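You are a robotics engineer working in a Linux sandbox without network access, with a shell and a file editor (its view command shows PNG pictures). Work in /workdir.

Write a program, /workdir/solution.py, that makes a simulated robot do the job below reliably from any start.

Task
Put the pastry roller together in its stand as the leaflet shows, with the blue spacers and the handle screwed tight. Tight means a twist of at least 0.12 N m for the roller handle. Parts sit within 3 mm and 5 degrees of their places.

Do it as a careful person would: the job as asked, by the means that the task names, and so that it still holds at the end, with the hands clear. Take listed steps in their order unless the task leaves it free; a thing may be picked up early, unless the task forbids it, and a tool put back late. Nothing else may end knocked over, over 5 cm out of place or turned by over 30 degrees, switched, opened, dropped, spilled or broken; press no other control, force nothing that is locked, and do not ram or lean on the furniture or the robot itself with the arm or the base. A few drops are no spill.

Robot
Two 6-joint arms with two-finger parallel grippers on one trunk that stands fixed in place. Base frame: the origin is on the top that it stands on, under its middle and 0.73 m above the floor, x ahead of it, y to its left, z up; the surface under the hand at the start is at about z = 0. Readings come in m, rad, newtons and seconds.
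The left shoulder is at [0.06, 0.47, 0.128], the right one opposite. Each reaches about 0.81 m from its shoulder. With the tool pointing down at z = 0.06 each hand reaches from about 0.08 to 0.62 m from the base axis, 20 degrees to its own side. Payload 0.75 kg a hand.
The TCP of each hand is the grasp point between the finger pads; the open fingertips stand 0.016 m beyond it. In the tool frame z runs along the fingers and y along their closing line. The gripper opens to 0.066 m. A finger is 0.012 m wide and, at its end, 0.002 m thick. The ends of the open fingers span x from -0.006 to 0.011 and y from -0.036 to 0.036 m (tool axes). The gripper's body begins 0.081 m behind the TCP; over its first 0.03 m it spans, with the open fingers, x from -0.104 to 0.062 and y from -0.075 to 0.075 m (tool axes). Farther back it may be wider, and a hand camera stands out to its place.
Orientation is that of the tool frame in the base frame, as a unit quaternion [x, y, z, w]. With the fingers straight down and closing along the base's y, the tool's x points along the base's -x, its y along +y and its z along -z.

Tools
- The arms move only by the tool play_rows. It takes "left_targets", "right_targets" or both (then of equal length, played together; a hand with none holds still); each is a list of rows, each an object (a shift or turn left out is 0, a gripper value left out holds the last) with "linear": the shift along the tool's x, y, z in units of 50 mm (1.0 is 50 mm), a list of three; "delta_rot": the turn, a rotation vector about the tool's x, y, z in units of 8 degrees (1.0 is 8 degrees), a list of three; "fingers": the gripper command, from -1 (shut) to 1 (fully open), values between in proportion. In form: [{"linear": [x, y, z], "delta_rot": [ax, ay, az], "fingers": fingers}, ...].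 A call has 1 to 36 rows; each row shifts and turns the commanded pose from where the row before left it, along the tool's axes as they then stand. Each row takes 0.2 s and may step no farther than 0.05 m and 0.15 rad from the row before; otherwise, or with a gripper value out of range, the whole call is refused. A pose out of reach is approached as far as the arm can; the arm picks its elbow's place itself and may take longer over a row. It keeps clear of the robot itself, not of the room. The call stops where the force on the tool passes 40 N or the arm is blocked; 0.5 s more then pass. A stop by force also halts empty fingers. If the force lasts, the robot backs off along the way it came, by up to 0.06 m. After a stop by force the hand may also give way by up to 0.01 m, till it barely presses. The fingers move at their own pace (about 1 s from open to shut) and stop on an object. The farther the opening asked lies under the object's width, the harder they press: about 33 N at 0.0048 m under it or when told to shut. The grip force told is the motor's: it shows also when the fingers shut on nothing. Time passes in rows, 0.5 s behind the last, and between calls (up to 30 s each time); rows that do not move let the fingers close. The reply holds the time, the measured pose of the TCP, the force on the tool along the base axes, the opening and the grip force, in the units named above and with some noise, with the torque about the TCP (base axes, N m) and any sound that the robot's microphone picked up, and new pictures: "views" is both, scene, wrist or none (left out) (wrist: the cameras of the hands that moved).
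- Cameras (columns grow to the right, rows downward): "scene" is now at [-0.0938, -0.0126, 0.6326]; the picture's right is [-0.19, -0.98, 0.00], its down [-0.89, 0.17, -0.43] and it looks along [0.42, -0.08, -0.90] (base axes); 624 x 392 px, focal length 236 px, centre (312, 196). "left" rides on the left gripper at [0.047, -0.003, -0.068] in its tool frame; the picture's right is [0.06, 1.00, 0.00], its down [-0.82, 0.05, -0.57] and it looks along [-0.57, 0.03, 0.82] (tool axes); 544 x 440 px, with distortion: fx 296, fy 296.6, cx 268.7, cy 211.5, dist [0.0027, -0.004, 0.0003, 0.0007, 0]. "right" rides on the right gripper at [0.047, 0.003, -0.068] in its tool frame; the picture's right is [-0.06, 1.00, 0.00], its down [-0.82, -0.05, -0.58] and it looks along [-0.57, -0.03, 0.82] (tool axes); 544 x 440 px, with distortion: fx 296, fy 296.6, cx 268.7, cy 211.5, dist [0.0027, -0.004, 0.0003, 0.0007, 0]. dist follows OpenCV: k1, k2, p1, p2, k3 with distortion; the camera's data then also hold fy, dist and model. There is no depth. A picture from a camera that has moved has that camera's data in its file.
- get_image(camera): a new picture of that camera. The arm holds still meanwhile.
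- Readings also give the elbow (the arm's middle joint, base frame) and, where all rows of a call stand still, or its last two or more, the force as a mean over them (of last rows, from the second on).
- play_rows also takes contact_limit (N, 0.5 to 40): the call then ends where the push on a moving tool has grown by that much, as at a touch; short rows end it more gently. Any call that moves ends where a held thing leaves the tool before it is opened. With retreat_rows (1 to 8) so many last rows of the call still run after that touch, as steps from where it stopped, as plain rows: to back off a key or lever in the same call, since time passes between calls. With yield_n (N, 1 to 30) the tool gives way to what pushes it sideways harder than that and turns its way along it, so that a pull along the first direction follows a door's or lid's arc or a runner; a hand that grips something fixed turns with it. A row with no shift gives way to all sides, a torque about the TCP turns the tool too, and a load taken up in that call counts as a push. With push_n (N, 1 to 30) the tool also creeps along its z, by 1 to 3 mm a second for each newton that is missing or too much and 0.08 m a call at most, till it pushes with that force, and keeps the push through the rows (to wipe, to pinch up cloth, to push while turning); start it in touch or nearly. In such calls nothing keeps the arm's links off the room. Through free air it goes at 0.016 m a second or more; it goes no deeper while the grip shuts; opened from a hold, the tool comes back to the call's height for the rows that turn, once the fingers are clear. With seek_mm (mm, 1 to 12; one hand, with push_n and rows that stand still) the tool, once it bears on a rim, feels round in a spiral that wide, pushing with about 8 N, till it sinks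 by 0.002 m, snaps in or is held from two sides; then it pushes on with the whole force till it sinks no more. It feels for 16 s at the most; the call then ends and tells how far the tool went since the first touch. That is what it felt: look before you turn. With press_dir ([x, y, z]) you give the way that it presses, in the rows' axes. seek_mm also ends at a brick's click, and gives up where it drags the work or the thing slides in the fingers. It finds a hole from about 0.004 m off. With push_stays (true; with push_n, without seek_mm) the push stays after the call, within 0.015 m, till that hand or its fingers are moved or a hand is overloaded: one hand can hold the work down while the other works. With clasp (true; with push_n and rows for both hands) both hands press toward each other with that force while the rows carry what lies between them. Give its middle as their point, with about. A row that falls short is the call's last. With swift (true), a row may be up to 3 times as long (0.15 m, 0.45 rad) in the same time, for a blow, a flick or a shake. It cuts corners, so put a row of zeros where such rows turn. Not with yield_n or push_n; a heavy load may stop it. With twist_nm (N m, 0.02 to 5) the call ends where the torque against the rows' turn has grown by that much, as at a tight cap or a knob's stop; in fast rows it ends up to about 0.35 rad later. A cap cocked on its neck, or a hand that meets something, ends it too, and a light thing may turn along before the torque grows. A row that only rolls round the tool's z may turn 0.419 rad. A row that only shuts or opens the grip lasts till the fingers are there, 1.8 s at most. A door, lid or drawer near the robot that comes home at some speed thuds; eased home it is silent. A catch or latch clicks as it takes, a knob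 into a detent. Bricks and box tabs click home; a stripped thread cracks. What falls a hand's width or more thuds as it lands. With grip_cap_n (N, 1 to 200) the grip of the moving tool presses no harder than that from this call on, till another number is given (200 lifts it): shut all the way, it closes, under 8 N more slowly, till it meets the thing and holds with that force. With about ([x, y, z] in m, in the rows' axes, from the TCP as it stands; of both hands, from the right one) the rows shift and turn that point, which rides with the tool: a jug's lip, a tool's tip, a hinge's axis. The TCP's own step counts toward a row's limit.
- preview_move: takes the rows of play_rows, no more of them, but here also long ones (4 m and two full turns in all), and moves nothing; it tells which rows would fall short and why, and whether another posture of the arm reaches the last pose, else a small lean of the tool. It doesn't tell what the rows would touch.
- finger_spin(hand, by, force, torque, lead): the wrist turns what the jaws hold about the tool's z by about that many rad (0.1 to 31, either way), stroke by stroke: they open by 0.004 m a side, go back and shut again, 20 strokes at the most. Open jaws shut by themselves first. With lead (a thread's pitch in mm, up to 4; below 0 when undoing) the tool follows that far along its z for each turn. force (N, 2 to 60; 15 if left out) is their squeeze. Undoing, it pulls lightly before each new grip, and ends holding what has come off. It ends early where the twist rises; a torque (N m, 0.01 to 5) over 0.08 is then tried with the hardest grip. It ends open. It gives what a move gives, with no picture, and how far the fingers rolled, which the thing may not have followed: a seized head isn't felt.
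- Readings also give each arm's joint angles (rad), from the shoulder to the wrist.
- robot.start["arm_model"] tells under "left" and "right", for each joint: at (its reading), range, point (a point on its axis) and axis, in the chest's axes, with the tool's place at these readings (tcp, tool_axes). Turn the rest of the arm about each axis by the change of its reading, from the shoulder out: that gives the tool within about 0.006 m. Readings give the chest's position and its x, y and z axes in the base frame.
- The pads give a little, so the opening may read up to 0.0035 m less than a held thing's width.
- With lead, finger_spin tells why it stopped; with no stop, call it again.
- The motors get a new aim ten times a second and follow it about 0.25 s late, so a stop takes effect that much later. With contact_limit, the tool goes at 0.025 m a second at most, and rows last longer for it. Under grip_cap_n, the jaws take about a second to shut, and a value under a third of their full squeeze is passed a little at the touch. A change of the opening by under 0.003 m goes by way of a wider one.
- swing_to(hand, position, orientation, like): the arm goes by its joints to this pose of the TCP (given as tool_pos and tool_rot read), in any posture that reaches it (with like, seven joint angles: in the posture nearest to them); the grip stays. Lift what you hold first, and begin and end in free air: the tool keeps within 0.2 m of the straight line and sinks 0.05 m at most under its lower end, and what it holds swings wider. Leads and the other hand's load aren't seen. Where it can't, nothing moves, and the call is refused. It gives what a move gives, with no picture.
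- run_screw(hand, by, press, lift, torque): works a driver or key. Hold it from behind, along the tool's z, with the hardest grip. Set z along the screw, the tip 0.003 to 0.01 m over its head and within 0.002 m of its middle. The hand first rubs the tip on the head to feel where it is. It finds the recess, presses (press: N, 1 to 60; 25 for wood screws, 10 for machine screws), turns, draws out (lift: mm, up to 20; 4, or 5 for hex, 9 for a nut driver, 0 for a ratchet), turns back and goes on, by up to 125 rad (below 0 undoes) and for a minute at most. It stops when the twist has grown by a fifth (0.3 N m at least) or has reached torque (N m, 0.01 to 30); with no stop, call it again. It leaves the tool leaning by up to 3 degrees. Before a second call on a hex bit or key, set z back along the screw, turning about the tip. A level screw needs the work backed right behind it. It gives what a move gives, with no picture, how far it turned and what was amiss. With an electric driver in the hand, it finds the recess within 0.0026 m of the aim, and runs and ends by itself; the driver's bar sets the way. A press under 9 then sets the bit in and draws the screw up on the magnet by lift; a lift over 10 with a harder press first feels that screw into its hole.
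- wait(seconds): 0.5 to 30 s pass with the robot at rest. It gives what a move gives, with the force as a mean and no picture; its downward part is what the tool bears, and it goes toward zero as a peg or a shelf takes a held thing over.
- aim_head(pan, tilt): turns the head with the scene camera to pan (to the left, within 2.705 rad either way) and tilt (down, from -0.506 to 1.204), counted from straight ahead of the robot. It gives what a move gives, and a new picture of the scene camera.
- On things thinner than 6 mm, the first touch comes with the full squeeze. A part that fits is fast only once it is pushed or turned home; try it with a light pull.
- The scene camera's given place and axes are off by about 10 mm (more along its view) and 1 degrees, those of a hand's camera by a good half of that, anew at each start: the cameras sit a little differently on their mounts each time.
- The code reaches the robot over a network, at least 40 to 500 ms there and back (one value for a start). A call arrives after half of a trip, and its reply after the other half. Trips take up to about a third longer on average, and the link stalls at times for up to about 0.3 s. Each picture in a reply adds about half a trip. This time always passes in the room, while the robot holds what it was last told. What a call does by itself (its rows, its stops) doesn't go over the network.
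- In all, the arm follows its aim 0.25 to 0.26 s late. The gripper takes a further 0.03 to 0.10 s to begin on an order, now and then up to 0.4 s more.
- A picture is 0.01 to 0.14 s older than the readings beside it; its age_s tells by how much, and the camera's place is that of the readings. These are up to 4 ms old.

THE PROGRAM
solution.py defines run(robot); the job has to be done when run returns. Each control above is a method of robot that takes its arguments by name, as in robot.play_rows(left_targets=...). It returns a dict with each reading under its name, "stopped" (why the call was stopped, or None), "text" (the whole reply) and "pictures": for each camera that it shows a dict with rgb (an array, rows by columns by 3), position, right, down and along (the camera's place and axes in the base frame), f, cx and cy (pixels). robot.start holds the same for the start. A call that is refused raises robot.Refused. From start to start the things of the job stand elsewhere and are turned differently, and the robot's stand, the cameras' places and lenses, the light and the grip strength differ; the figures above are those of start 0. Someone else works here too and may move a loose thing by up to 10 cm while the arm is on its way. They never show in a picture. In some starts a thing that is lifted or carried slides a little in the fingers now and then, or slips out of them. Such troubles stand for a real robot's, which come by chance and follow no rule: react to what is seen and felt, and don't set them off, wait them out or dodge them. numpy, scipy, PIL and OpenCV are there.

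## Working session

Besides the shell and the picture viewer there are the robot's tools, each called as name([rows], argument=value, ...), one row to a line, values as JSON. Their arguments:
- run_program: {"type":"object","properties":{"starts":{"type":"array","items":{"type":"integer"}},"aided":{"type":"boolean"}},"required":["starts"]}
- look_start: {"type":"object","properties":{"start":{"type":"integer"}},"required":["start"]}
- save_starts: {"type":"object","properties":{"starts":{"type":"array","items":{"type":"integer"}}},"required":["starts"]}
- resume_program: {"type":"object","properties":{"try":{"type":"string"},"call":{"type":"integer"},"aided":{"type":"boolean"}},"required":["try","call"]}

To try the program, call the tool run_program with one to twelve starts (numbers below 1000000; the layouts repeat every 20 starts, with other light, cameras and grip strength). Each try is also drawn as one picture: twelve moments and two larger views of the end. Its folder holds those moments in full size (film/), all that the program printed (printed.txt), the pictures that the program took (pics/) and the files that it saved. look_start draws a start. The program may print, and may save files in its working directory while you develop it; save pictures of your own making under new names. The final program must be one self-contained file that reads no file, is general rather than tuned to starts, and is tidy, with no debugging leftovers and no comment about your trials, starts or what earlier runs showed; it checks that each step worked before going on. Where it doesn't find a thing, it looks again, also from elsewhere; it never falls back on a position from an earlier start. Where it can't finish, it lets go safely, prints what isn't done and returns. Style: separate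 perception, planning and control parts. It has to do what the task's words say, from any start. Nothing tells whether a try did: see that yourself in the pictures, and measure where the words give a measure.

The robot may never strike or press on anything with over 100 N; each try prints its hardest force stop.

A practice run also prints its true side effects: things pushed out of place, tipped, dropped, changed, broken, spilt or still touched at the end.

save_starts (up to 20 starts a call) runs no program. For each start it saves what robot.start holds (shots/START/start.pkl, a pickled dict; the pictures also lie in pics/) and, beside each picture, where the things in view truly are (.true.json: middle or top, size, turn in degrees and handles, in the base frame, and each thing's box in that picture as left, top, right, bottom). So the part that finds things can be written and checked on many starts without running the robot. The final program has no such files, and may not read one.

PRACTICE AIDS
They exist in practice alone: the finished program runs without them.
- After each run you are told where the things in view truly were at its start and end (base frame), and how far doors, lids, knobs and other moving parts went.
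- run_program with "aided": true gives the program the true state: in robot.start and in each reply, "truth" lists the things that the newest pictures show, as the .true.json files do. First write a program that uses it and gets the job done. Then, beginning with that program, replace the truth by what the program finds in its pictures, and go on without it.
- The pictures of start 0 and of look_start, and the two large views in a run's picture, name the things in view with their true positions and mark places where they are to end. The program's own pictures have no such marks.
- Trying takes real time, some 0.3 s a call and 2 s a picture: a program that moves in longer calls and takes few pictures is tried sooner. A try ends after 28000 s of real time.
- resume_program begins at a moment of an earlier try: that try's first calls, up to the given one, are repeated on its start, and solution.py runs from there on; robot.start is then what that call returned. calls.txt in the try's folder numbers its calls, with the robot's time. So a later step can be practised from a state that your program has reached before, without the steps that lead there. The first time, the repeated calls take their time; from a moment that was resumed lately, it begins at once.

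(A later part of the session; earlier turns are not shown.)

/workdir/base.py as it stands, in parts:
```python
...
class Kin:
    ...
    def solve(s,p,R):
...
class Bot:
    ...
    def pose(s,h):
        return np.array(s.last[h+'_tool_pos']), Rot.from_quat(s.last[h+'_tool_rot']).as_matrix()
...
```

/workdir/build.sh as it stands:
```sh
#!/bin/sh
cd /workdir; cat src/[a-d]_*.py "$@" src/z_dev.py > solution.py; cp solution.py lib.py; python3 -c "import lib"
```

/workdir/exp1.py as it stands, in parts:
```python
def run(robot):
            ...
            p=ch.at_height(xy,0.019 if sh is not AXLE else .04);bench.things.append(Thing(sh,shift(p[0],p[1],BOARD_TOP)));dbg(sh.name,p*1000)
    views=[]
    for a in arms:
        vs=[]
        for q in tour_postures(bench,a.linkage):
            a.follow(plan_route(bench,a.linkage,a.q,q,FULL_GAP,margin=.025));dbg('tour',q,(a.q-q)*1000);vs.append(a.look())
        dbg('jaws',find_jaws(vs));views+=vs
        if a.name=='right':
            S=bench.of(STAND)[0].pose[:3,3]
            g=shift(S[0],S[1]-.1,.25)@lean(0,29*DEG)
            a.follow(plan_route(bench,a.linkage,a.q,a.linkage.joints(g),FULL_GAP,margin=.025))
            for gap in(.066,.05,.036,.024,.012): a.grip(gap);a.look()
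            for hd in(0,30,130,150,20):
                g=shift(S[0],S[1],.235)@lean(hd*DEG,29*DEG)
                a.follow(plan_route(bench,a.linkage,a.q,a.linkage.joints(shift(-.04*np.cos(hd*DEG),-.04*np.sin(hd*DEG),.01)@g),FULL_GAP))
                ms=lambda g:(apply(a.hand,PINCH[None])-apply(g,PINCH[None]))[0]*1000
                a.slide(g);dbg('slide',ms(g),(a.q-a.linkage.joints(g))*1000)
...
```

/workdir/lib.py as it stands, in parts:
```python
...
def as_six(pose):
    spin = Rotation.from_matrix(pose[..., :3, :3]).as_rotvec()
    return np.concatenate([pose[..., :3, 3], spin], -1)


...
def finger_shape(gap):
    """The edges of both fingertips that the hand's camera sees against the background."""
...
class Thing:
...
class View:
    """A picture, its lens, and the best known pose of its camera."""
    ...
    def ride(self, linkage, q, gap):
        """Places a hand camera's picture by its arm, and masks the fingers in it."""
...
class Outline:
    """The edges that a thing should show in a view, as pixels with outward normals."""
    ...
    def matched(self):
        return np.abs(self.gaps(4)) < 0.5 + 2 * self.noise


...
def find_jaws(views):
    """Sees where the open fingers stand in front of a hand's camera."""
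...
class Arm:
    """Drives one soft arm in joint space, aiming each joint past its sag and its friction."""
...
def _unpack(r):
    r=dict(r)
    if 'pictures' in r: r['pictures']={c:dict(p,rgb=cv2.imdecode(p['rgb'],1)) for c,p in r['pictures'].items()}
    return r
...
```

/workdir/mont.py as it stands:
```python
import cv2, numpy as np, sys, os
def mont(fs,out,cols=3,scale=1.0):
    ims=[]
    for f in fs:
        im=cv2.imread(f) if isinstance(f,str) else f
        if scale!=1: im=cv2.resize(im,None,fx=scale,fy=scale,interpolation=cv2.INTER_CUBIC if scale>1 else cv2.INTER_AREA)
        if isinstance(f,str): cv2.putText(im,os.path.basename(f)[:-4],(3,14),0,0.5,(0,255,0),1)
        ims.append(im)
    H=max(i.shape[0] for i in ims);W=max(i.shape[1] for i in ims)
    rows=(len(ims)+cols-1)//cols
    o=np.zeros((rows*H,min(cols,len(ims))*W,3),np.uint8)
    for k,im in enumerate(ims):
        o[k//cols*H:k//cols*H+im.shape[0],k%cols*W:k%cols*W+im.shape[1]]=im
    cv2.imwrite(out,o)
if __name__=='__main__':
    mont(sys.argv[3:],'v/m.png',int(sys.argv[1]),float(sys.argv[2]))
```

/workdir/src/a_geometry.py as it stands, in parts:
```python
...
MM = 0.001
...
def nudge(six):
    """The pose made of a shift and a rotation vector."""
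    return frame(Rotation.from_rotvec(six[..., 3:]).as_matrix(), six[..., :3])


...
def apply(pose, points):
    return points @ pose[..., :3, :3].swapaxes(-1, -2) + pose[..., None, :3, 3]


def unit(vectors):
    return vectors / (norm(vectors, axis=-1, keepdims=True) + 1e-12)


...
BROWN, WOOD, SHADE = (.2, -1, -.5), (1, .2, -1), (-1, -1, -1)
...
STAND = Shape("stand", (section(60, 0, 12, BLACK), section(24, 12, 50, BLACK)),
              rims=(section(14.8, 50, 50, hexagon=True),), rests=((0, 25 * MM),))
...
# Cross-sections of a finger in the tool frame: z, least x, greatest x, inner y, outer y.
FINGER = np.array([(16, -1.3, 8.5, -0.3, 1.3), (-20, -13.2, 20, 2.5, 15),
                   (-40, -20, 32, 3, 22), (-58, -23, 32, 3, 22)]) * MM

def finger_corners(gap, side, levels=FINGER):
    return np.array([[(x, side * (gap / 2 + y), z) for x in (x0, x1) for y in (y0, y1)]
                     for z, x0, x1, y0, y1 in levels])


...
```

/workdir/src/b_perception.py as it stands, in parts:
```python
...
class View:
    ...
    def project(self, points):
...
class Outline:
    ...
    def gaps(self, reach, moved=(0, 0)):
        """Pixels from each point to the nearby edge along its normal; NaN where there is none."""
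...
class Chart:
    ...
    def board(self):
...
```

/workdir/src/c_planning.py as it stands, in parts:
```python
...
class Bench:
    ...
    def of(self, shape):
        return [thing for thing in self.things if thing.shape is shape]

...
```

```bash
cd /workdir; python3 - <<'E'
s=open('exp1.py').read()
s=s.replace("S=bench.of(STAND)[0].pose[:3,3]","S=min(bench.of(STAND),key=lambda t:norm(t.middle-board.pose[:3,3])).pose[:3,3]")
open('exp1.py','w').write(s)
E
./build.sh exp1.py; ls start0/pics
```

```text
000_left.json
000_left.png
000_right.json
000_right.png
000_scene.json
000_scene.png
```

run_program(starts=[6], aided=true)

```text
start 6: the program ran to its end; ended at 262 s after 118 calls; force stops 0; side effects: none; picture: runs/006_start6/film.png
truly, at the start (base frame, m): roller axle middle [0.33, 0.15, 0.103], turned -70.0 degrees; fluted wheel middle [0.132, -0.196, 0.019], turned 99.0 degrees; blue spacer middle [0.438, -0.095, 0.014], turned 61.0 degrees; fluted wheel middle [0.244, -0.3, 0.019], turned 173.0 degrees; blue spacer middle [0.182, 0.269, 0.014], turned -152.0 degrees; fluted wheel middle [0.16, -0.009, 0.019], turned 41.0 degrees; blue spacer middle [0.146, 0.105, 0.014], turned 136.0 degrees; fluted wheel middle [0.427, -0.177, 0.019], turned 179.0 degrees; roller handle middle [0.426, -0.278, 0.041], turned 170.0 degrees; roller stand middle [0.28, 0.0, 0.034], turned -90.0 degrees; red spacer middle [0.24, 0.183, 0.019], turned -90.0 degrees; roller board middle [0.3, 0.0, 0.02], turned -90.0 degrees; red spacer middle [0.36, 0.245, 0.019], turned -90.0 degrees; red spacer middle [0.27, 0.3, 0.019], turned -90.0 degrees; roller leaflet middle [0.57, 0.0, 0.133], turned -90.0 degrees
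truly, at the end (base frame, m): roller axle middle [0.33, 0.15, 0.103], turned -70.0 degrees; fluted wheel middle [0.132, -0.196, 0.019], turned 99.0 degrees; blue spacer middle [0.438, -0.095, 0.014], turned 61.0 degrees; fluted wheel middle [0.244, -0.3, 0.019], turned 173.0 degrees; blue spacer middle [0.182, 0.269, 0.014], turned -152.0 degrees; fluted wheel middle [0.16, -0.009, 0.019], turned 41.0 degrees; blue spacer middle [0.146, 0.105, 0.014], turned 136.0 degrees; fluted wheel middle [0.427, -0.177, 0.019], turned 179.0 degrees; roller handle middle [0.426, -0.278, 0.041], turned 170.0 degrees; red spacer middle [0.27, 0.3, 0.019], turned -90.0 degrees; red spacer middle [0.36, 0.245, 0.019], turned -90.0 degrees; red spacer middle [0.24, 0.183, 0.019], turned -90.0 degrees; blue tray middle [0.445, -0.83, 0.013], turned -90.0 degrees
/workdir/runs/006_start6 True
real 180 s, cpu 4 s
```

```bash
cd /workdir; cat runs/006_start6/dbg.txt; ls runs/006_start6 runs/006_start6/pics
```

```text
[3] [-3.51  1.18  0.05  2.24  0.52 -5.24]
[6] [ 2.5  -0.36  3.99 -2.25 -1.89 -1.77]
[7] stand [  1.16 -16.01  19.  ]
[7] stand [294.74  -9.21  19.  ]
[7] wheel [ 148.23 -207.71   19.  ]
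[7] wheel [173.18 -18.6   19.  ]
[7] wheel [ 264.78 -313.13   19.  ]
[7] wheel [ 447.2  -185.05   19.  ]
[7] wheel [495.38 177.55  19.  ]
[7] wheel [ 497.29 -106.76   19.  ]
[7] wheel [ 501.26 -197.5    19.  ]
[7] blue spacer [156.19  94.87  19.  ]
[7] blue spacer [188.67 257.67  19.  ]
[7] blue spacer [ 454.2  -101.93   19.  ]
[7] red spacer [251.33 174.84  19.  ]
[7] red spacer [278.65 291.72  19.  ]
[7] red spacer [370.32 237.96  19.  ]
[7] axle [337.93 142.14  40.  ]
[7] axle [ 452.05 -289.88   40.  ]
[8] tour [-0.92  0.05  1.46 -0.14  1.09 -2.87] [ 0.64 -2.13  0.09 -2.62 -2.73 -1.74]
[10] tour [-0.83  0.6   0.62 -0.56  1.98 -1.56] [-0.07 -3.39  7.32  3.2  -7.82  5.51]
[12] tour [-1.3   0.27  1.07  0.01  1.8  -0.76] [ 1.5   5.44 -0.83 -0.5   5.1  -5.02]
[14] tour [-0.96 -0.48  1.91  0.    1.71 -0.11] [ 5.55 -4.89  2.82 -5.36 -3.58  4.61]
[16] tour [-0.91  0.6   0.6   0.19  2.01  1.21] [-5.16 -0.49 -1.13  1.21  6.14 -2.54]
[18] tour [-1.19  0.09  1.39  0.56  1.64  1.65] [-0.61  3.05  0.23 -3.02  1.47 -2.08]
[20] tour [-0.15 -0.05  1.55 -0.19  1.7   1.9 ] [-3.78 -2.06  0.87  2.5   4.55  2.67]
[22] tour [-0.97 -0.18  1.76  0.12  1.09  2.88] [-1.47  1.43 -0.83  3.74  3.03  1.57]
[23] jaws 0.59
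[25] tour [ 1.02 -0.11  1.6  -0.15  1.13 -2.85] [-3.96 -2.24  0.12  0.44 -1.84 -3.95]
[27] tour [ 0.32  0.23  1.22  0.26  1.71 -1.61] [ 0.47 -0.41 -0.21  1.07 -2.4  -1.11]
[29] tour [ 0.11 -0.41  1.85  0.12  1.68 -1.39] [-0.33 -1.25  4.48 -2.64 -2.66  1.98]
[31] tour [ 1.1   0.42  0.9  -0.57  2.05 -1.27] [ 0.77  3.71 -6.53  2.39  5.71  0.57]
[33] tour [ 1.17 -0.58  1.93 -0.01  1.64  0.06] [ 4.66  0.33 -1.61 -1.22 -0.39  2.38]
[35] tour [0.61 0.03 1.48 0.53 1.7  1.46] [ 0.43 -2.39 -0.36 -2.34  1.81 -1.44]
[37] tour [ 0.82 -0.27  1.86  0.25  0.99  2.7 ] [-0.53  1.57  0.61 -1.42  3.7  -3.42]
[39] tour [1.07 0.54 0.62 0.08 1.7  2.88] [ 0.18 -2.3   9.59 -0.78 -4.37  4.47]
[40] jaws 0.64
[54] slide [-1.25  2.07 -0.56] [ 1.24  5.99 -9.72  5.83  2.62  4.81]
[58] settle [-0.34 -0.11  0.13] [-2.17 -5.09  6.    7.4  -5.83  0.64]
[59] down [-0.68 -0.67 -0.45]
[60] down [-0.77 -0.09 -2.63]
[61] down [-0.46  1.33 -2.43] [ 1.32  5.53 -1.26  0.83 -1.7  -7.13]
[62] down [-0.96  1.13 -3.03] [ 2.2   4.42  2.53  0.53 -3.68 -5.12]
[63] down [ 0.49  1.03 -0.73] [ 0.39  1.95  0.28 -2.65 -5.01  0.98]
[63] [[ 1.26  1.63 -6.7  -0.65  2.86 -1.96]
 [-1.39  2.02  0.47 -1.74 -0.53  3.67]]
[65] slide [-0.28 -0.15 -1.36] [-2.32  1.8  -0.52  7.5   1.95 -5.57]
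[65] settle [-0.28 -0.15 -1.36] [-2.32  1.8  -0.52  7.5   1.95 -5.57]
[66] down [0.11 0.88 0.44]
[67] down [ 1.23  1.59 -0.05]
[68] down [-0.45  0.75  0.17] [ 2.46  3.   -4.81 -2.6   3.79  1.17]
[69] down [-0.32  0.52  0.58] [ 1.3  -1.51  1.45 -1.5  -3.47 -2.99]
[70] down [-0.27  0.91  1.77] [  2.04   4.09 -12.7    0.21  12.72  -2.75]
[70] [[-0.36  3.44 -7.06 -0.65 -2.22 -3.31]
 [-1.39  3.28  3.39  0.75 -0.53  3.67]]
[73] slide [0.79 0.29 1.26] [ 2.35 -2.87 -1.62 -8.69 -4.15  1.98]
[81] settle [ 0.36  0.35 -0.54] [-0.74  2.84 -2.42  1.64  0.6   7.65]
[82] down [-0.62 -0.16 -0.67]
[83] down [-0.55  0.06  2.54]
[84] down [ 0.3  -1.47 -1.27] [-0.21  1.6  -0.68 -5.4   5.99  3.34]
[85] down [-0.56 -1.33 -0.46] [-0.38  1.49 -1.89 -1.26  8.72  0.83]
[86] down [-1.3  -1.39  1.45] [ 1.33 -4.97  2.09 -3.19  5.28  4.61]
[86] [[ 2.23  3.44 -5.55 -0.65 -5.12 -3.31]
 [ 0.22  4.54  0.11 -1.64  0.74  2.28]]
[88] slide [ 0.91 -1.72 -1.37] [-1.08  4.75 -5.81 -4.77  9.78 -0.53]
[96] settle [-0.42  1.28 -0.64] [  2.33  12.89 -21.68   2.14   9.75   7.62]
[97] down [-0.36  0.45 -1.96]
[98] down [-1.12 -1.17 -2.98]
[99] down [-0.17 -1.26 -3.57] [-0.73 -1.81 15.43 -1.97 -3.7   8.9 ]
[100] down [-0.03 -2.   -3.28] [-0.12 -0.15  9.78 -5.98  1.18  6.67]
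[101] down [-0.37 -2.95 -2.18] [-0.62 -7.49 18.34 -6.48 -4.88  7.15]
[101] [[  0.69   6.77  -5.55  -3.99   1.72  -5.35]
 [  0.14  12.34 -11.49  -3.63   5.16   3.91]]
[104] slide [-2.57 -0.36  4.44] [ 2.4  -7.06 -4.8   6.12  6.63  3.09]
[112] settle [0.14 0.15 1.55] [-1.33  1.91 -8.89  3.45  6.57  4.56]
[113] down [-0.15  0.04 -1.36]
[114] down [-0.65  0.69 -2.37]
[115] down [-0.03 -1.05 -0.74] [-1.22 -0.67  2.22  2.03  2.17 -2.95]
[116] down [-0.14 -1.21  1.56] [-1.57 -2.85 -2.06  3.95  6.12 -5.97]
[117] down [ 0.03 -0.6   0.27] [ 0.28 -1.54  1.76 -1.85  0.75  1.09]
[117] [[ 2.37  4.8  -8.91 -1.89  0.46 -1.13]
 [ 1.76  0.53  0.83  3.18  5.82  3.91]]
runs/006_start6:
calls.txt
dbg.txt
film
film.png
log.pkl
pics
printed.txt
solution.py

runs/006_start6/pics:
000_left.json
000_left.png
000_right.json
000_right.png
000_scene.json
000_scene.png
009_scene.json
009_scene.png
012_left.json
012_left.png
014_left.json
014_left.png
017_left.json
017_left.png
020_left.json
020_left.png
022_left.json
022_left.png
025_left.json
025_left.png
028_left.json
028_left.png
031_left.json
031_left.png
036_right.json
036_right.png
039_right.json
039_right.png
041_right.json
041_right.png
044_right.json
044_right.png
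046_right.json
046_right.png
049_right.json
049_right.png
052_right.json
052_right.png
055_right.json
055_right.png
060_right.json
060_right.png
062_right.json
062_right.png
065_right.json
065_right.png
067_right.json
067_right.png
069_right.json
069_right.png
```

View /workdir/runs/006_start6/film.png

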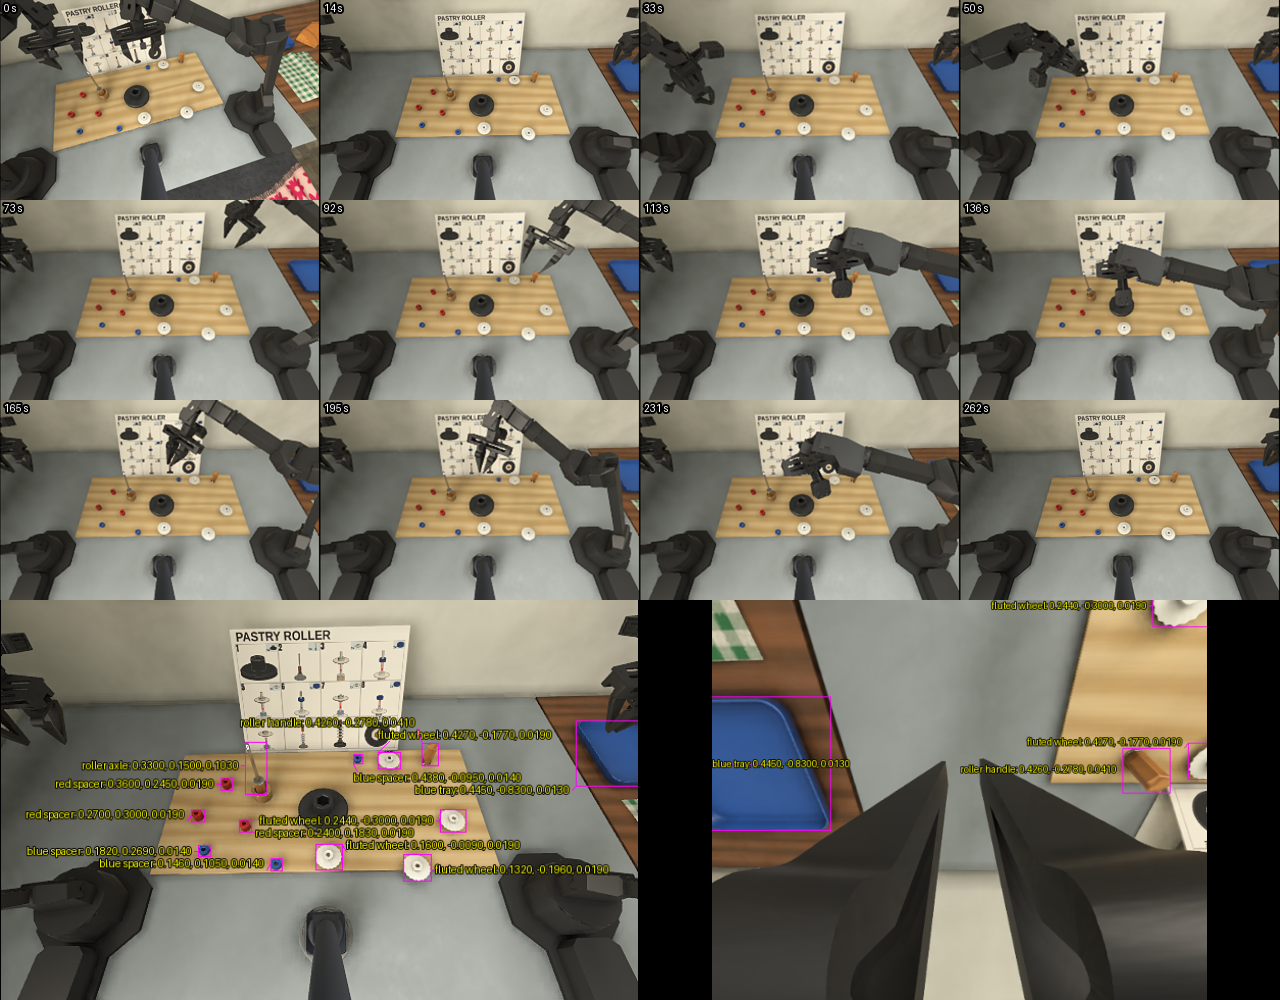

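```bash
cd /workdir; cat > rp.py <<'E'
"""offline helpers: replay of logs, overlays"""
import pickle,glob,sys,os
os.environ.setdefault('DEVPRINT','1')
import lib
from lib import *
from mont import mont
def load(n,k=0):
    f=sorted(glob.glob(f'/workdir/runs/{int(n):03d}_*/log.pkl'))[k]
    return pickle.load(open(f,'rb'))
class Stop(BaseException): pass
class Replay:
    class Refused(Exception): pass
    def __init__(s,log,upto=None): s.log=log;s.i=0;s.start=lib._unpack(log[0][2]);s.upto=upto or len(log)
    def __getattr__(s,n):
        def f(**kw):
            s.i+=1
            if s.i>=s.upto: raise Stop('end')
            name,k,r=s.log[s.i]
            if name!=n or k.get('views')!=kw.get('views'): raise Stop(f'diverged at {s.i}: {n} vs {name}')
            if 'refused' in r: raise s.Refused(r['refused'])
            return lib._unpack(r)
        return f
def overlay(view,things,scale=2,others=(),crop=None,gain=1):
    im=cv2.resize(np.clip(view.rgb[...,::-1]*float(gain),0,255).astype(np.uint8),None,fx=scale,fy=scale,interpolation=cv2.INTER_CUBIC)
    for t in things:
        o=Outline(view,t,others)
        for p,m in zip(o.pixels,o.matched()):
            cv2.circle(im,tuple((((p+.5)*scale-.5)*16).astype(int)),16,(0,255,0) if m else (0,0,255),-1,cv2.LINE_AA,4)
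    if crop is not None:
        x,y,w,h=[int(c*scale) for c in crop];im=cv2.copyMakeBorder(im,h,h,w,w,cv2.BORDER_CONSTANT)[y+h-h//2:y+h+h//2,x+w-w//2:x+w+w//2]
    return im
def truth(log):
    T={}
    for n,k,r in log:
        for t in r.get('truth',[]) or []:
            T[(t['name'],tuple(np.round(t['centre'],3)))]=t
    return list(T.values())
E
cat > o1.py <<'E'
from rp import *
log=load(6);R=Replay(log)
arms={n:Arm(R,n) for n in('left','right')}
views=[]
for n,k,r in log[1:]:
    if r.get('pictures'):
        r=lib._unpack(r)
        for c,p in r['pictures'].items():
            v=View(p)
            if c in arms:
                a=arms[c];a.reply=r;v.ride(a.linkage,a.q,a.gap)
            views.append(v)
print(len(views))
scene=views[0];L=views[1:9];Rr=views[9:17];G=views[17:]
if __name__=='__main__':
    ims=[]
    for vs in(L,Rr):
        print(find_jaws(vs),as_six(vs[0].linkage.mount@vs[0].linkage.jaws)*1000)
    for v in L[:1]+G:
        v.ride(v.linkage,v.q,v.gap)
        t=Thing(finger_shape(v.gap),v.pose@v.linkage.jaws);cl=v.clear.copy();v.clear[:]=1
        im=overlay(v,[t],2,gain=1.5);cs,_=cv2.findContours(cv2.resize(cl,None,fx=2,fy=2),cv2.RETR_LIST,cv2.CHAIN_APPROX_NONE);cv2.drawContours(im,cs,-1,(255,0,0),1);ims.append(im[400:])
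    mont(ims,'v/a.png',2,0.8)
E
python3 o1.py
```

```text
22
0.5860849056603774 [ 2.46  1.71 -6.45  2.85 -2.23 -0.82]
0.6441326530612245 [-5.73  2.25 -0.9  -2.09 -4.69 -6.37]
```

View /workdir/v/a.png

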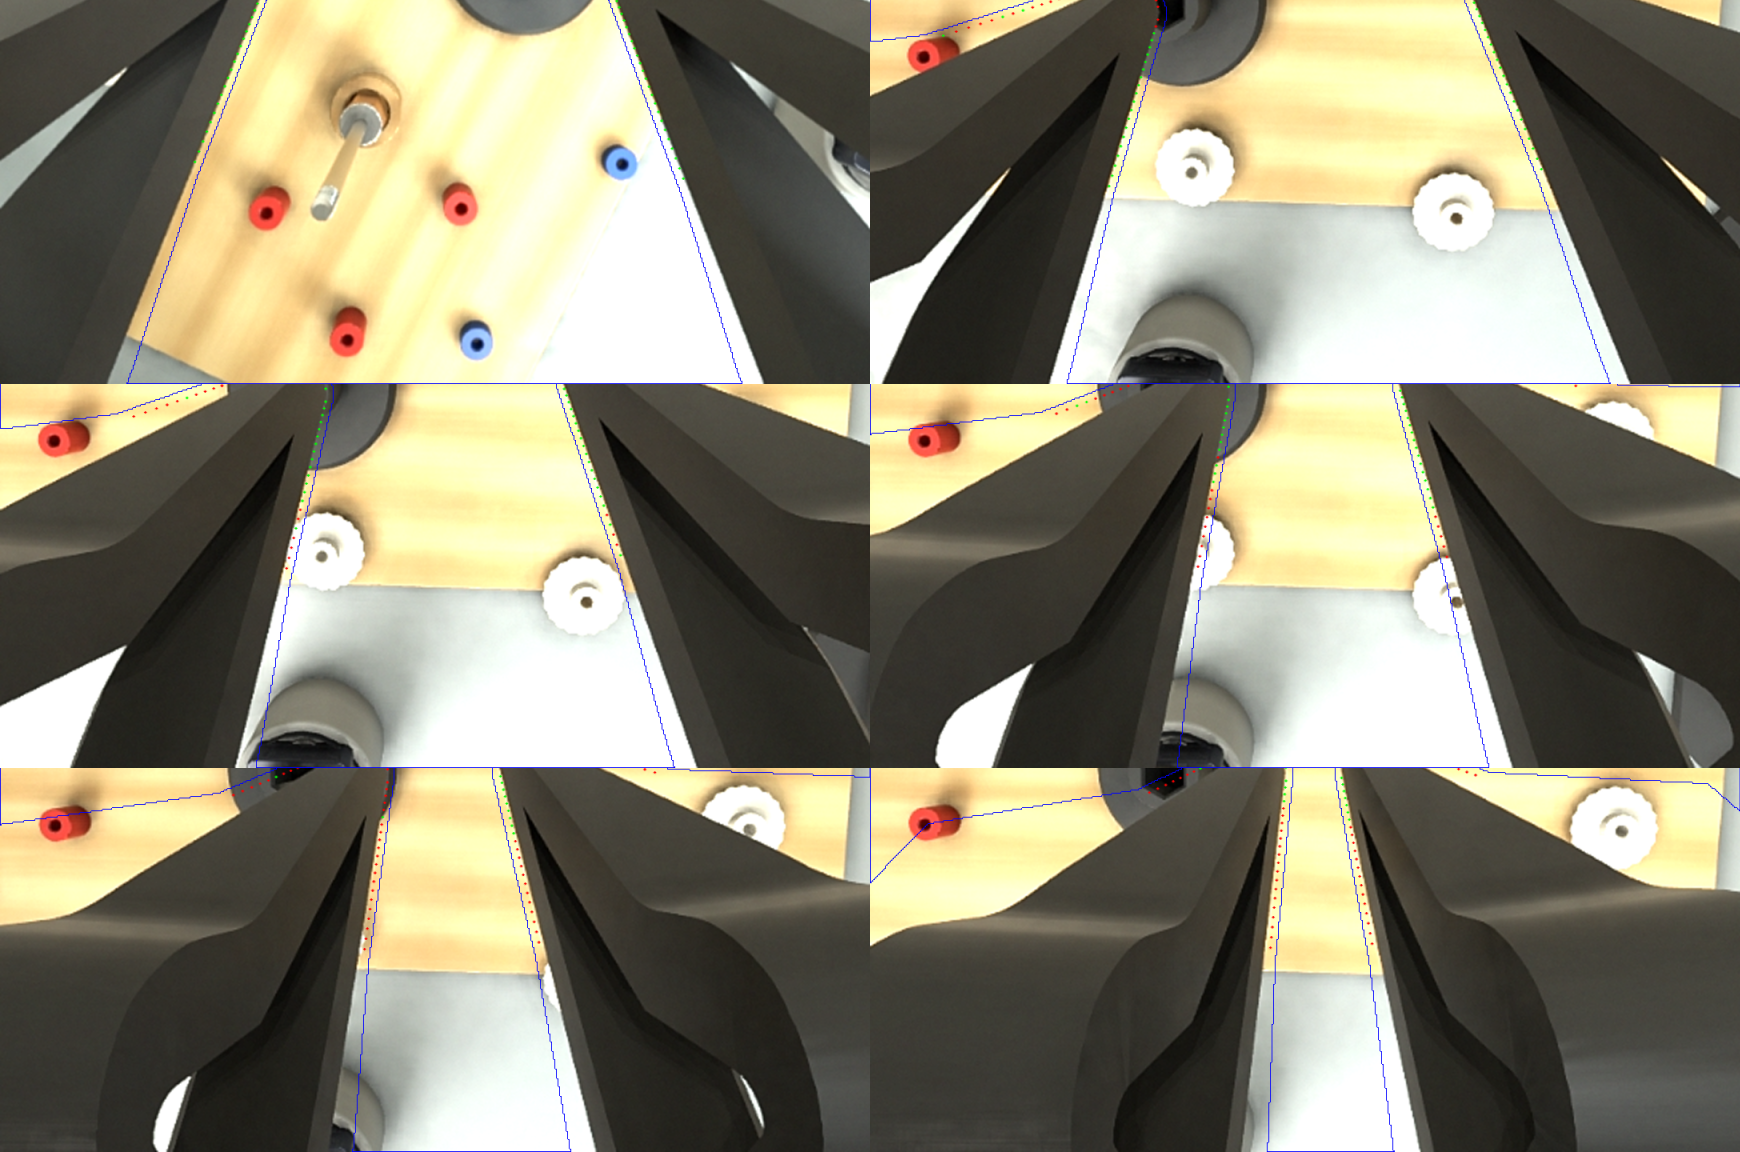

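```bash
cd /workdir; cat t3.py | head -70; cat > o2.py <<'E'
from o1 import *
ims=[]
for vs in(L,Rr): find_jaws(vs)
for v in [G[0],G[2],G[4]]:
    v.ride(v.linkage,v.q,v.gap)
    t=Thing(finger_shape(v.gap),v.pose@v.linkage.jaws);v.clear[:]=1
    ims.append(overlay(v,[t],3,gain=1.8)[420:900])
mont(ims,'v/a.png',1,1)
E
python3 o2.py
```

```text
from vis0 import *
from mont import mont
from scipy.optimize import least_squares
def fshape(g,gap):
    xa,xb,dy,th,x1,y1,x4,y4,za=g;L=[]
    for s in(1,-1):
        y=gap/2+dy;c=(0.005,s*(y+.004),-.01)
        A=(xa,s*y,za);B=(xb,s*y,.016);B2=(xb,s*(y+th),.016)
        L+=[(A,(x1,s*(y+y1),-.03),c),(A,B,c),(B,B2,c),(B2,(x4,s*(y+y4),-.02),c)]
    return dict(lines=L,col=[-1,-1,-1])
def pts(sh):
    return np.concatenate([np.array(a)+np.linspace(.5/k+m,1-.5/k-m,k)[:,None]*(np.array(b)-a) for (a,b,c),k,m in zip(sh['lines'],[30,6,2,24]*2,[.02,.1,.15,.02]*2)])
def meas(v,sh,M,reach,o=0):
    P=pts(sh);ks=[30,6,2,24]*2
    Tn=np.repeat([np.subtract(b,a) for a,b,c in sh['lines']],ks,0);C=np.repeat([c for a,b,c in sh['lines']],ks,0)
    uv=v.proj(app(M,P));t=v.proj(app(M,P+1e-3*Tn))-uv
    n=np.stack([t[:,1],-t[:,0]],1);n/=np.linalg.norm(n,axis=1)[:,None]
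    n*=np.sign(((uv-v.proj(app(M,C)))*n).sum(1))[:,None];uv=uv+o
    off,ok,b=search(v,uv,n,np.zeros(len(P),bool),sh['col'],reach);ok&=v.ok(uv)&(b>15)
    return n*ok[:,None],((uv*n).sum(1)+off)*ok
D=[]
for i in range(20):
    s=pickle.load(open(f'shots/{i}/start.pkl','rb'))
    if i in(1,5,9,10,16): print(i,s['left_tool_pos'],s['left_joint angles'],s['right_tool_pos'],s['right_joint angles'],s['head pan, tilt'],s['pictures']['left']['f'],s['pictures']['left']['dist'],s['pictures']['scene']['f'],s['chest position'])
    for h in('left','right'):
        v=View(s['pictures'][h]);D.append([inv(v.read)@T(Rot.from_quat(s[h+'_tool_rot']).as_matrix(),s[h+'_tool_pos']),[(v,0.066)]])
d=pickle.load(open('runs/004_start6/log.pkl','rb'));E=[e for e in d['log'] if e['kind']=='pic'][4:7]
print([e['r']['right_finger_gap'] for e in E])
D.append([D[13][0],[(View(e['pic']),e['r']['right_finger_gap']) for e in E]*3])
g=np.array([-.001,.006,0,.002,-.016,0,.018,.011,.016]);X=np.zeros((len(D),6));pr=np.array([.003]*3+[.006]*3)
for k,(M,V) in enumerate(D):
    v,gap=V[0];dark=(v.img.max(2)<0.5*np.percentile(v.img.max(2),75))
    o,sc=shift(v,fshape(g,gap),M,35);X[k,:2]=o/296*.09
for reach in (14,10,6,4,2,2):
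    def res(g,k,x,ms): return np.concatenate([(v.proj(app(tw(x)@D[k][0],pts(fshape(g,gap))))*n).sum(1)-b for (v,gap),(n,b) in zip(D[k][1],ms)])
    N=9+6*len(D)
    for it in range(2):
        H=np.zeros((N,N));G=np.zeros(N);H[:9,:9]=np.eye(9)/.01**2;meds=[]
        for k,(M,V) in enumerate(D):
            ms=[meas(v,fshape(g,gap),tw(X[k])@M,reach) for v,gap in V]
            f=lambda y:res(y[:9],k,y[9:],ms);y=np.r_[g,X[k]];r=f(y);J=np.stack([(f(y+1e-6*e)-r)/1e-6 for e in np.eye(15)],1)
            w=1/(1+(r/(reach/4))**2);ix=np.r_[:9,9+6*k:15+6*k];H[np.ix_(ix,ix)]+=J.T@(w[:,None]*J);G[ix]+=J.T@(w*r)
            H[ix[9:],ix[9:]]+=1/pr**2;G[ix[9:]]+=X[k]/pr**2;meds.append(np.percentile(abs(r[r!=0]),80))
        dx=-np.linalg.solve(H,G);g+=dx[:9];X+=dx[9:].reshape(-1,6)
print((g*1000).round(2));print(np.round(meds,2));print(X.mean(0)*1000,X.std(0)*1000);print(X[12:14]*1000,X[-1]*1000)
print(np.sqrt(np.diag(np.linalg.inv(H[9:15,9:15])))*300)
mont([draw(v,[(fshape(g,gap),tw(X[k])@D[k][0])],1) for k,j in((0,0),(38,0),(40,1),(40,2)) for v,gap in [D[k][1][j]]],'v/m.png',2)
22
```

View /workdir/v/a.png

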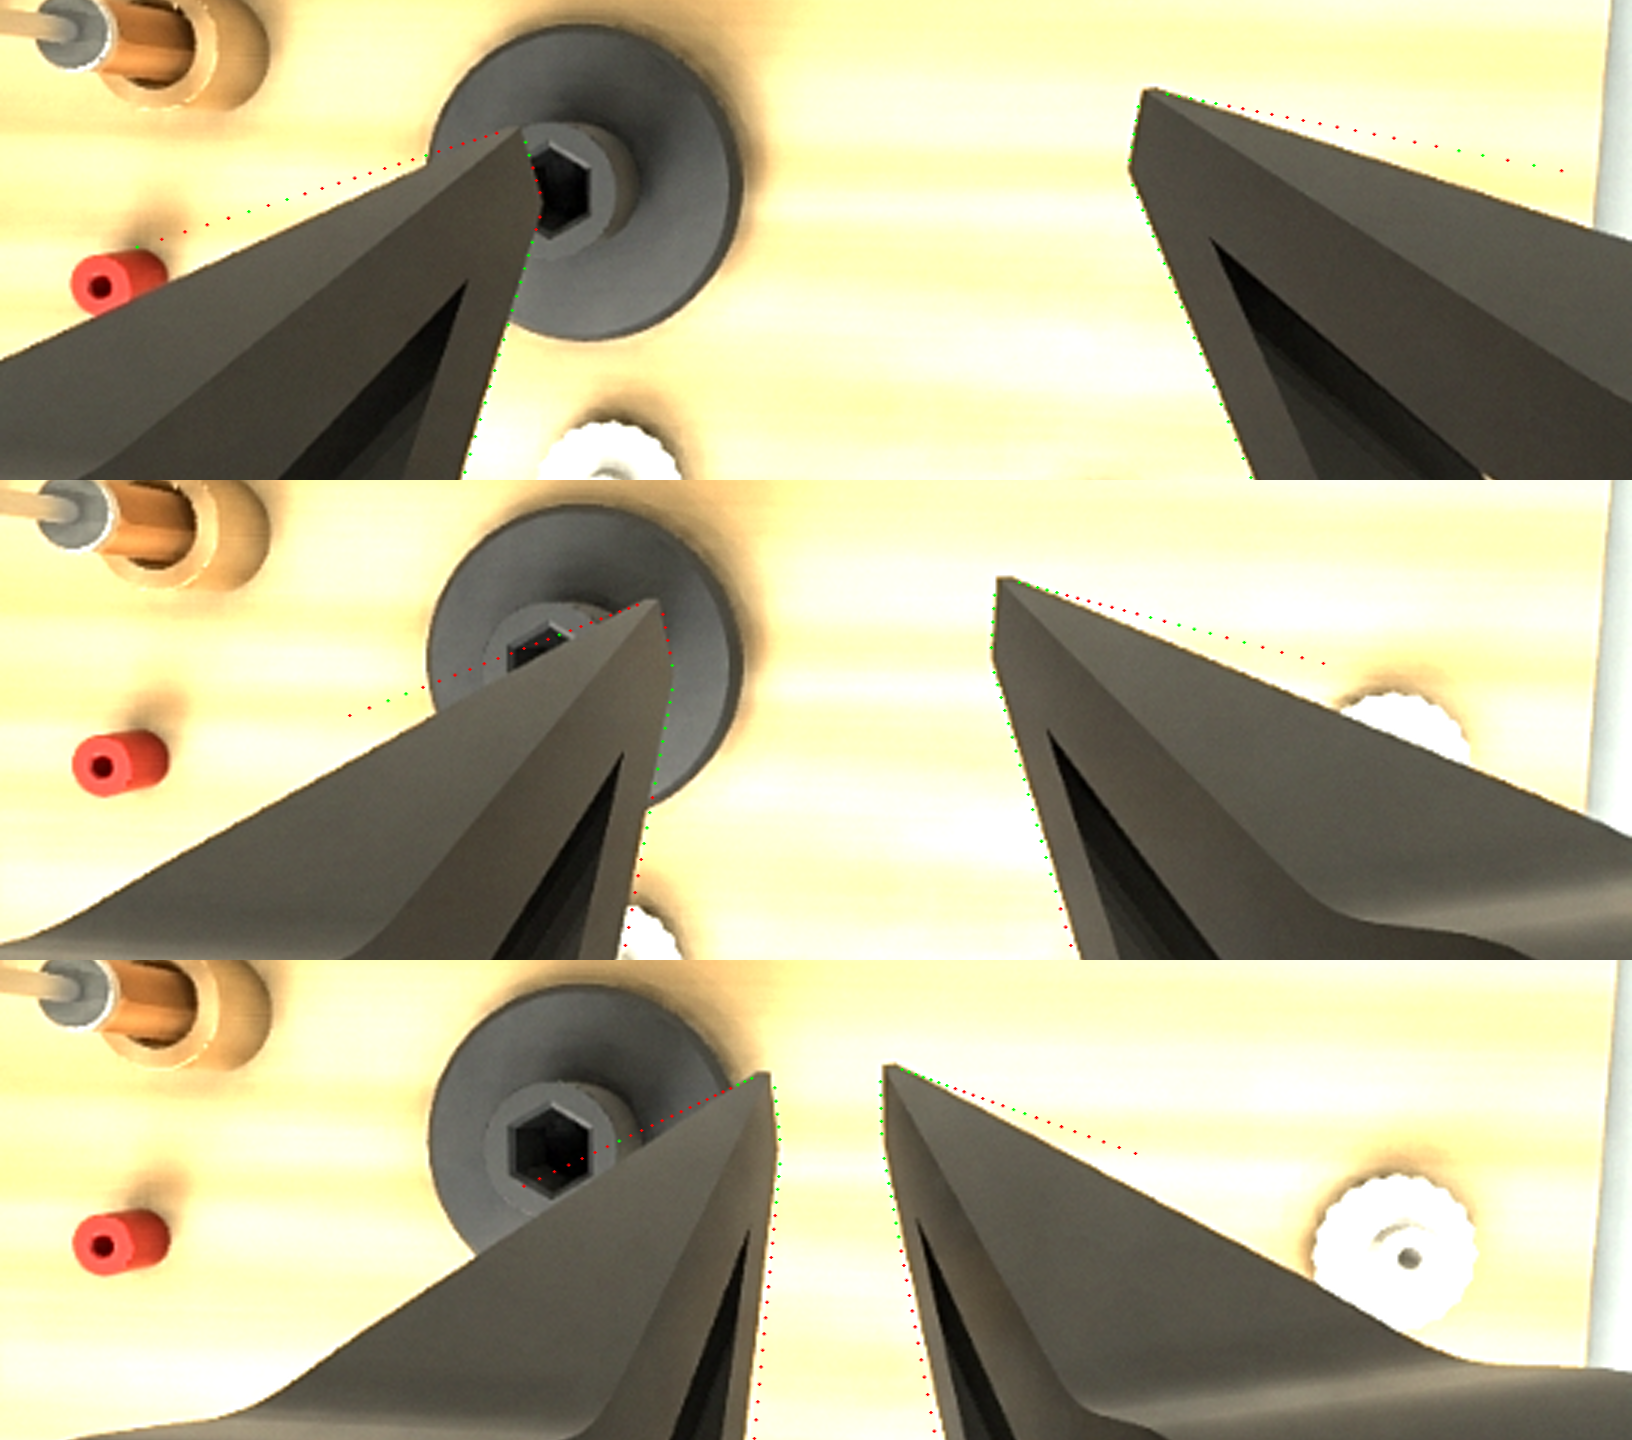

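```bash
cd /workdir; cat > o3.py <<'E'
from o1 import *
from scipy.optimize import least_squares
def fl(g,gap):
    xa,xb,y0,y1,ra,rb,r0,r1=g*MM;Ls=[]
    for s in(1,-1):
        h=gap/2;c=np.array((0.003,s*(h+.004),-.0))
        P=lambda x,y,z:np.array((x,s*(h+y),z*MM))
        Ls+=[(P(xa,y0,16),P(ra,r0,-20),c),(P(xa,y0,16),P(xb,y0,16),c),(P(xb,y1,16),P(rb,r1,-20),c),(P(xb,y0,16),P(xb,y1,16),c)]
    return Ls
TS=[np.linspace(.04,1.3,30),np.linspace(.2,.8,6),np.linspace(.05,1,24),np.array([.4,.6])]*2
def pts(g,gap): return np.concatenate([a+t[:,None]*(b-a) for (a,b,c),t in zip(fl(g,gap),TS)])
def meas(v,g,gap,M,reach):
    P=pts(g,gap);ks=[len(t) for t in TS];Ls=fl(g,gap)
    Tn=np.repeat([b-a for a,b,c in Ls],ks,0);C=np.repeat([c for a,b,c in Ls],ks,0)
    uv=v.project(apply(M,P));t=unit(v.project(apply(M,P+1e-3*Tn))-uv);n=t[:,::-1]*(1,-1)
    n*=np.sign(((uv-v.project(apply(M,C)))*n).sum(1))[:,None]
    o=Outline.__new__(Outline);o.view=v;o.points=P;o.pixels=uv;o.normals=n;o.colour=np.tile(unit(np.array(SHADE,float)),(len(P),1))
    off=o.gaps(reach);ok=np.isfinite(off)
    return n*ok[:,None],np.nan_to_num((uv*n).sum(1)+off)*ok
g=np.array([-1.3,8.5,-.64,.86,-13.2,16,2.4,15.8])
lib.FINGER[0,1:]=g[:4]*MM;lib.FINGER[1,1:]=g[4:]*MM
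D=[]
class S: pass
for i in range(20):
    S.start=pickle.load(open(f'shots/{i}/start.pkl','rb'))
    for h in('left','right'):
        a=Arm(S,h);v=View(S.start['pictures'][h]).ride(a.linkage,a.q,.066);find_jaws([v]);v.clear[:]=1
        D.append([inv(a.linkage.mount),[(v,.066)],as_six(a.linkage.jaws@a.linkage.mount)])
find_jaws(Rr);lk=Rr[0].linkage;print([v.gap for v in G])
for v in G:v.clear[:]=1
D.append([inv(lk.mount),[(v,gp) for v,gp in zip(G,[v.gap for v in G])]*6,as_six(lk.jaws@lk.mount)])
Xs=np.array([d[2] for d in D]);pr=np.array([.004]*3+[.006]*3)/.3
for reach in (8,6,4,3,2,2,2):
    def res(g,k,x,ms): return np.concatenate([(v.project(apply(nudge(x)@D[k][0],pts(g,gap)))*n).sum(1)-b for (v,gap),(n,b) in zip(D[k][1],ms)])
    N=8+6*len(D)
    for it in range(2):
        H=np.zeros((N,N));Gr=np.zeros(N);H[:8,:8]=np.eye(8)/100;meds=[]
        for k,(M,V,_) in enumerate(D):
            ms=[meas(v,g,gap,nudge(Xs[k])@M,reach) for v,gap in V]
            f=lambda y:res(y[:8],k,y[8:],ms);y=np.r_[g,Xs[k]];r=f(y);J=np.stack([(f(y+1e-6*e)-r)/1e-6 for e in np.eye(14)],1)
            w=1/(1+(r/(reach/4))**2);ix=np.r_[:8,8+6*k:14+6*k];H[np.ix_(ix,ix)]+=J.T@(w[:,None]*J);Gr[ix]+=J.T@(w*r)
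            H[ix[8:],ix[8:]]+=1/pr**2;Gr[ix[8:]]+=Xs[k]/pr**2;meds.append(np.percentile(abs(r[r!=0]),80))
        dx=-np.linalg.solve(H,Gr);g+=dx[:8];Xs+=dx[8:].reshape(-1,6)
print(g);print(np.round(meds,2));print(Xs.mean(0)*1000,Xs.std(0)*1000);print(Xs[12:14]*1000,Xs[-1]*1000)
print(r[:620].reshape(5,2,62)[:,:,[2,10,20,28,32,38,48,58,60]])
E
python3 o3.py
```

```text
22
[0.066, 0.0499, 0.036, 0.0238, 0.0119]
[ -2.24   7.79  -0.01   1.63 -15.35  14.81   3.66  17.8 ]
[0.22 0.25 0.25 0.41 0.23 0.3  0.21 0.81 0.64 0.24 0.21 0.27 0.19 0.24 0.26 0.28 0.18 0.19 0.22 0.24 0.14 0.18 0.25 0.2  0.22 0.2  0.72 0.19 0.19 0.24 0.23 0.26 0.22 0.21 0.25 0.16 0.23 0.28 0.21
 0.22 0.31]
[ 1.18 -0.92  1.48  0.    1.08 -1.24] [3.92 3.46 4.98 6.4  7.95 7.97]
[[ 2.03 -2.43 -3.09 -6.88 -1.56 -8.93]
 [ 1.49  4.72  2.74  5.87 10.98 -7.  ]] [ 1.69  4.79  2.72  6.86  9.04 -6.89]
[[[ 0.    0.09 -0.33 -0.09  0.08  0.    0.23 -0.04  0.26]
  [-0.08  0.35  0.17  0.24  0.    0.    0.   -0.23  1.71]]

 [[ 0.28 -0.14 -0.29  0.26  0.27 -0.04 -0.28 -0.13  0.01]
  [-0.1   0.21 -0.1   0.24  0.52  0.    0.1  -0.02  2.21]]

 [[-0.01 -0.01 -0.12 -0.31 -0.02 -0.17 -0.07  0.24 -0.31]
  [-0.07 -0.31 -0.41  0.1   0.    0.    0.24  0.37  0.  ]]

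 [[ 0.05  0.2   0.    0.1   0.4  -0.28 -0.37 -0.4  -0.38]
  [ 0.94  0.27  0.24  0.46  0.56  0.    0.    0.01  0.  ]]

 [[-0.05 -0.25 -0.08 -0.12  0.06 -0.03 -0.03  0.02  0.02]
  [-0.   -0.09  0.31  0.11 -0.16  0.    0.    0.42 -0.14]]]
```

```bash
cd /workdir; python3 - <<'E'
s=open('src/a_geometry.py').read()
a=s.index("FINGER = np.array");b=s.index("def finger_corners")
s=s[:a]+'''FINGER = np.array([(16, -2.24, 7.8, 0, 1.63), (-20, -15.35, 14.8, 3.66, 17.8),
                   (-29, -18.6, 18, 4.6, 22), (-40, -22.6, 32, 5.6, 26), (-58, -26, 32, 7, 28)]) * MM


'''+s[b:]
open('src/a_geometry.py','w').write(s)
E
./build.sh exp1.py; sed -i 's/ims.append(im\[400:\])/ims.append(im[280:])/' o1.py; python3 o1.py
```

```text
22
0.9857142857142858 [ 3.4   1.71 -1.43  5.4  -8.15 -6.53]
0.965 [ -5.2    2.07  -0.12  -6.2    4.25 -12.76]
```

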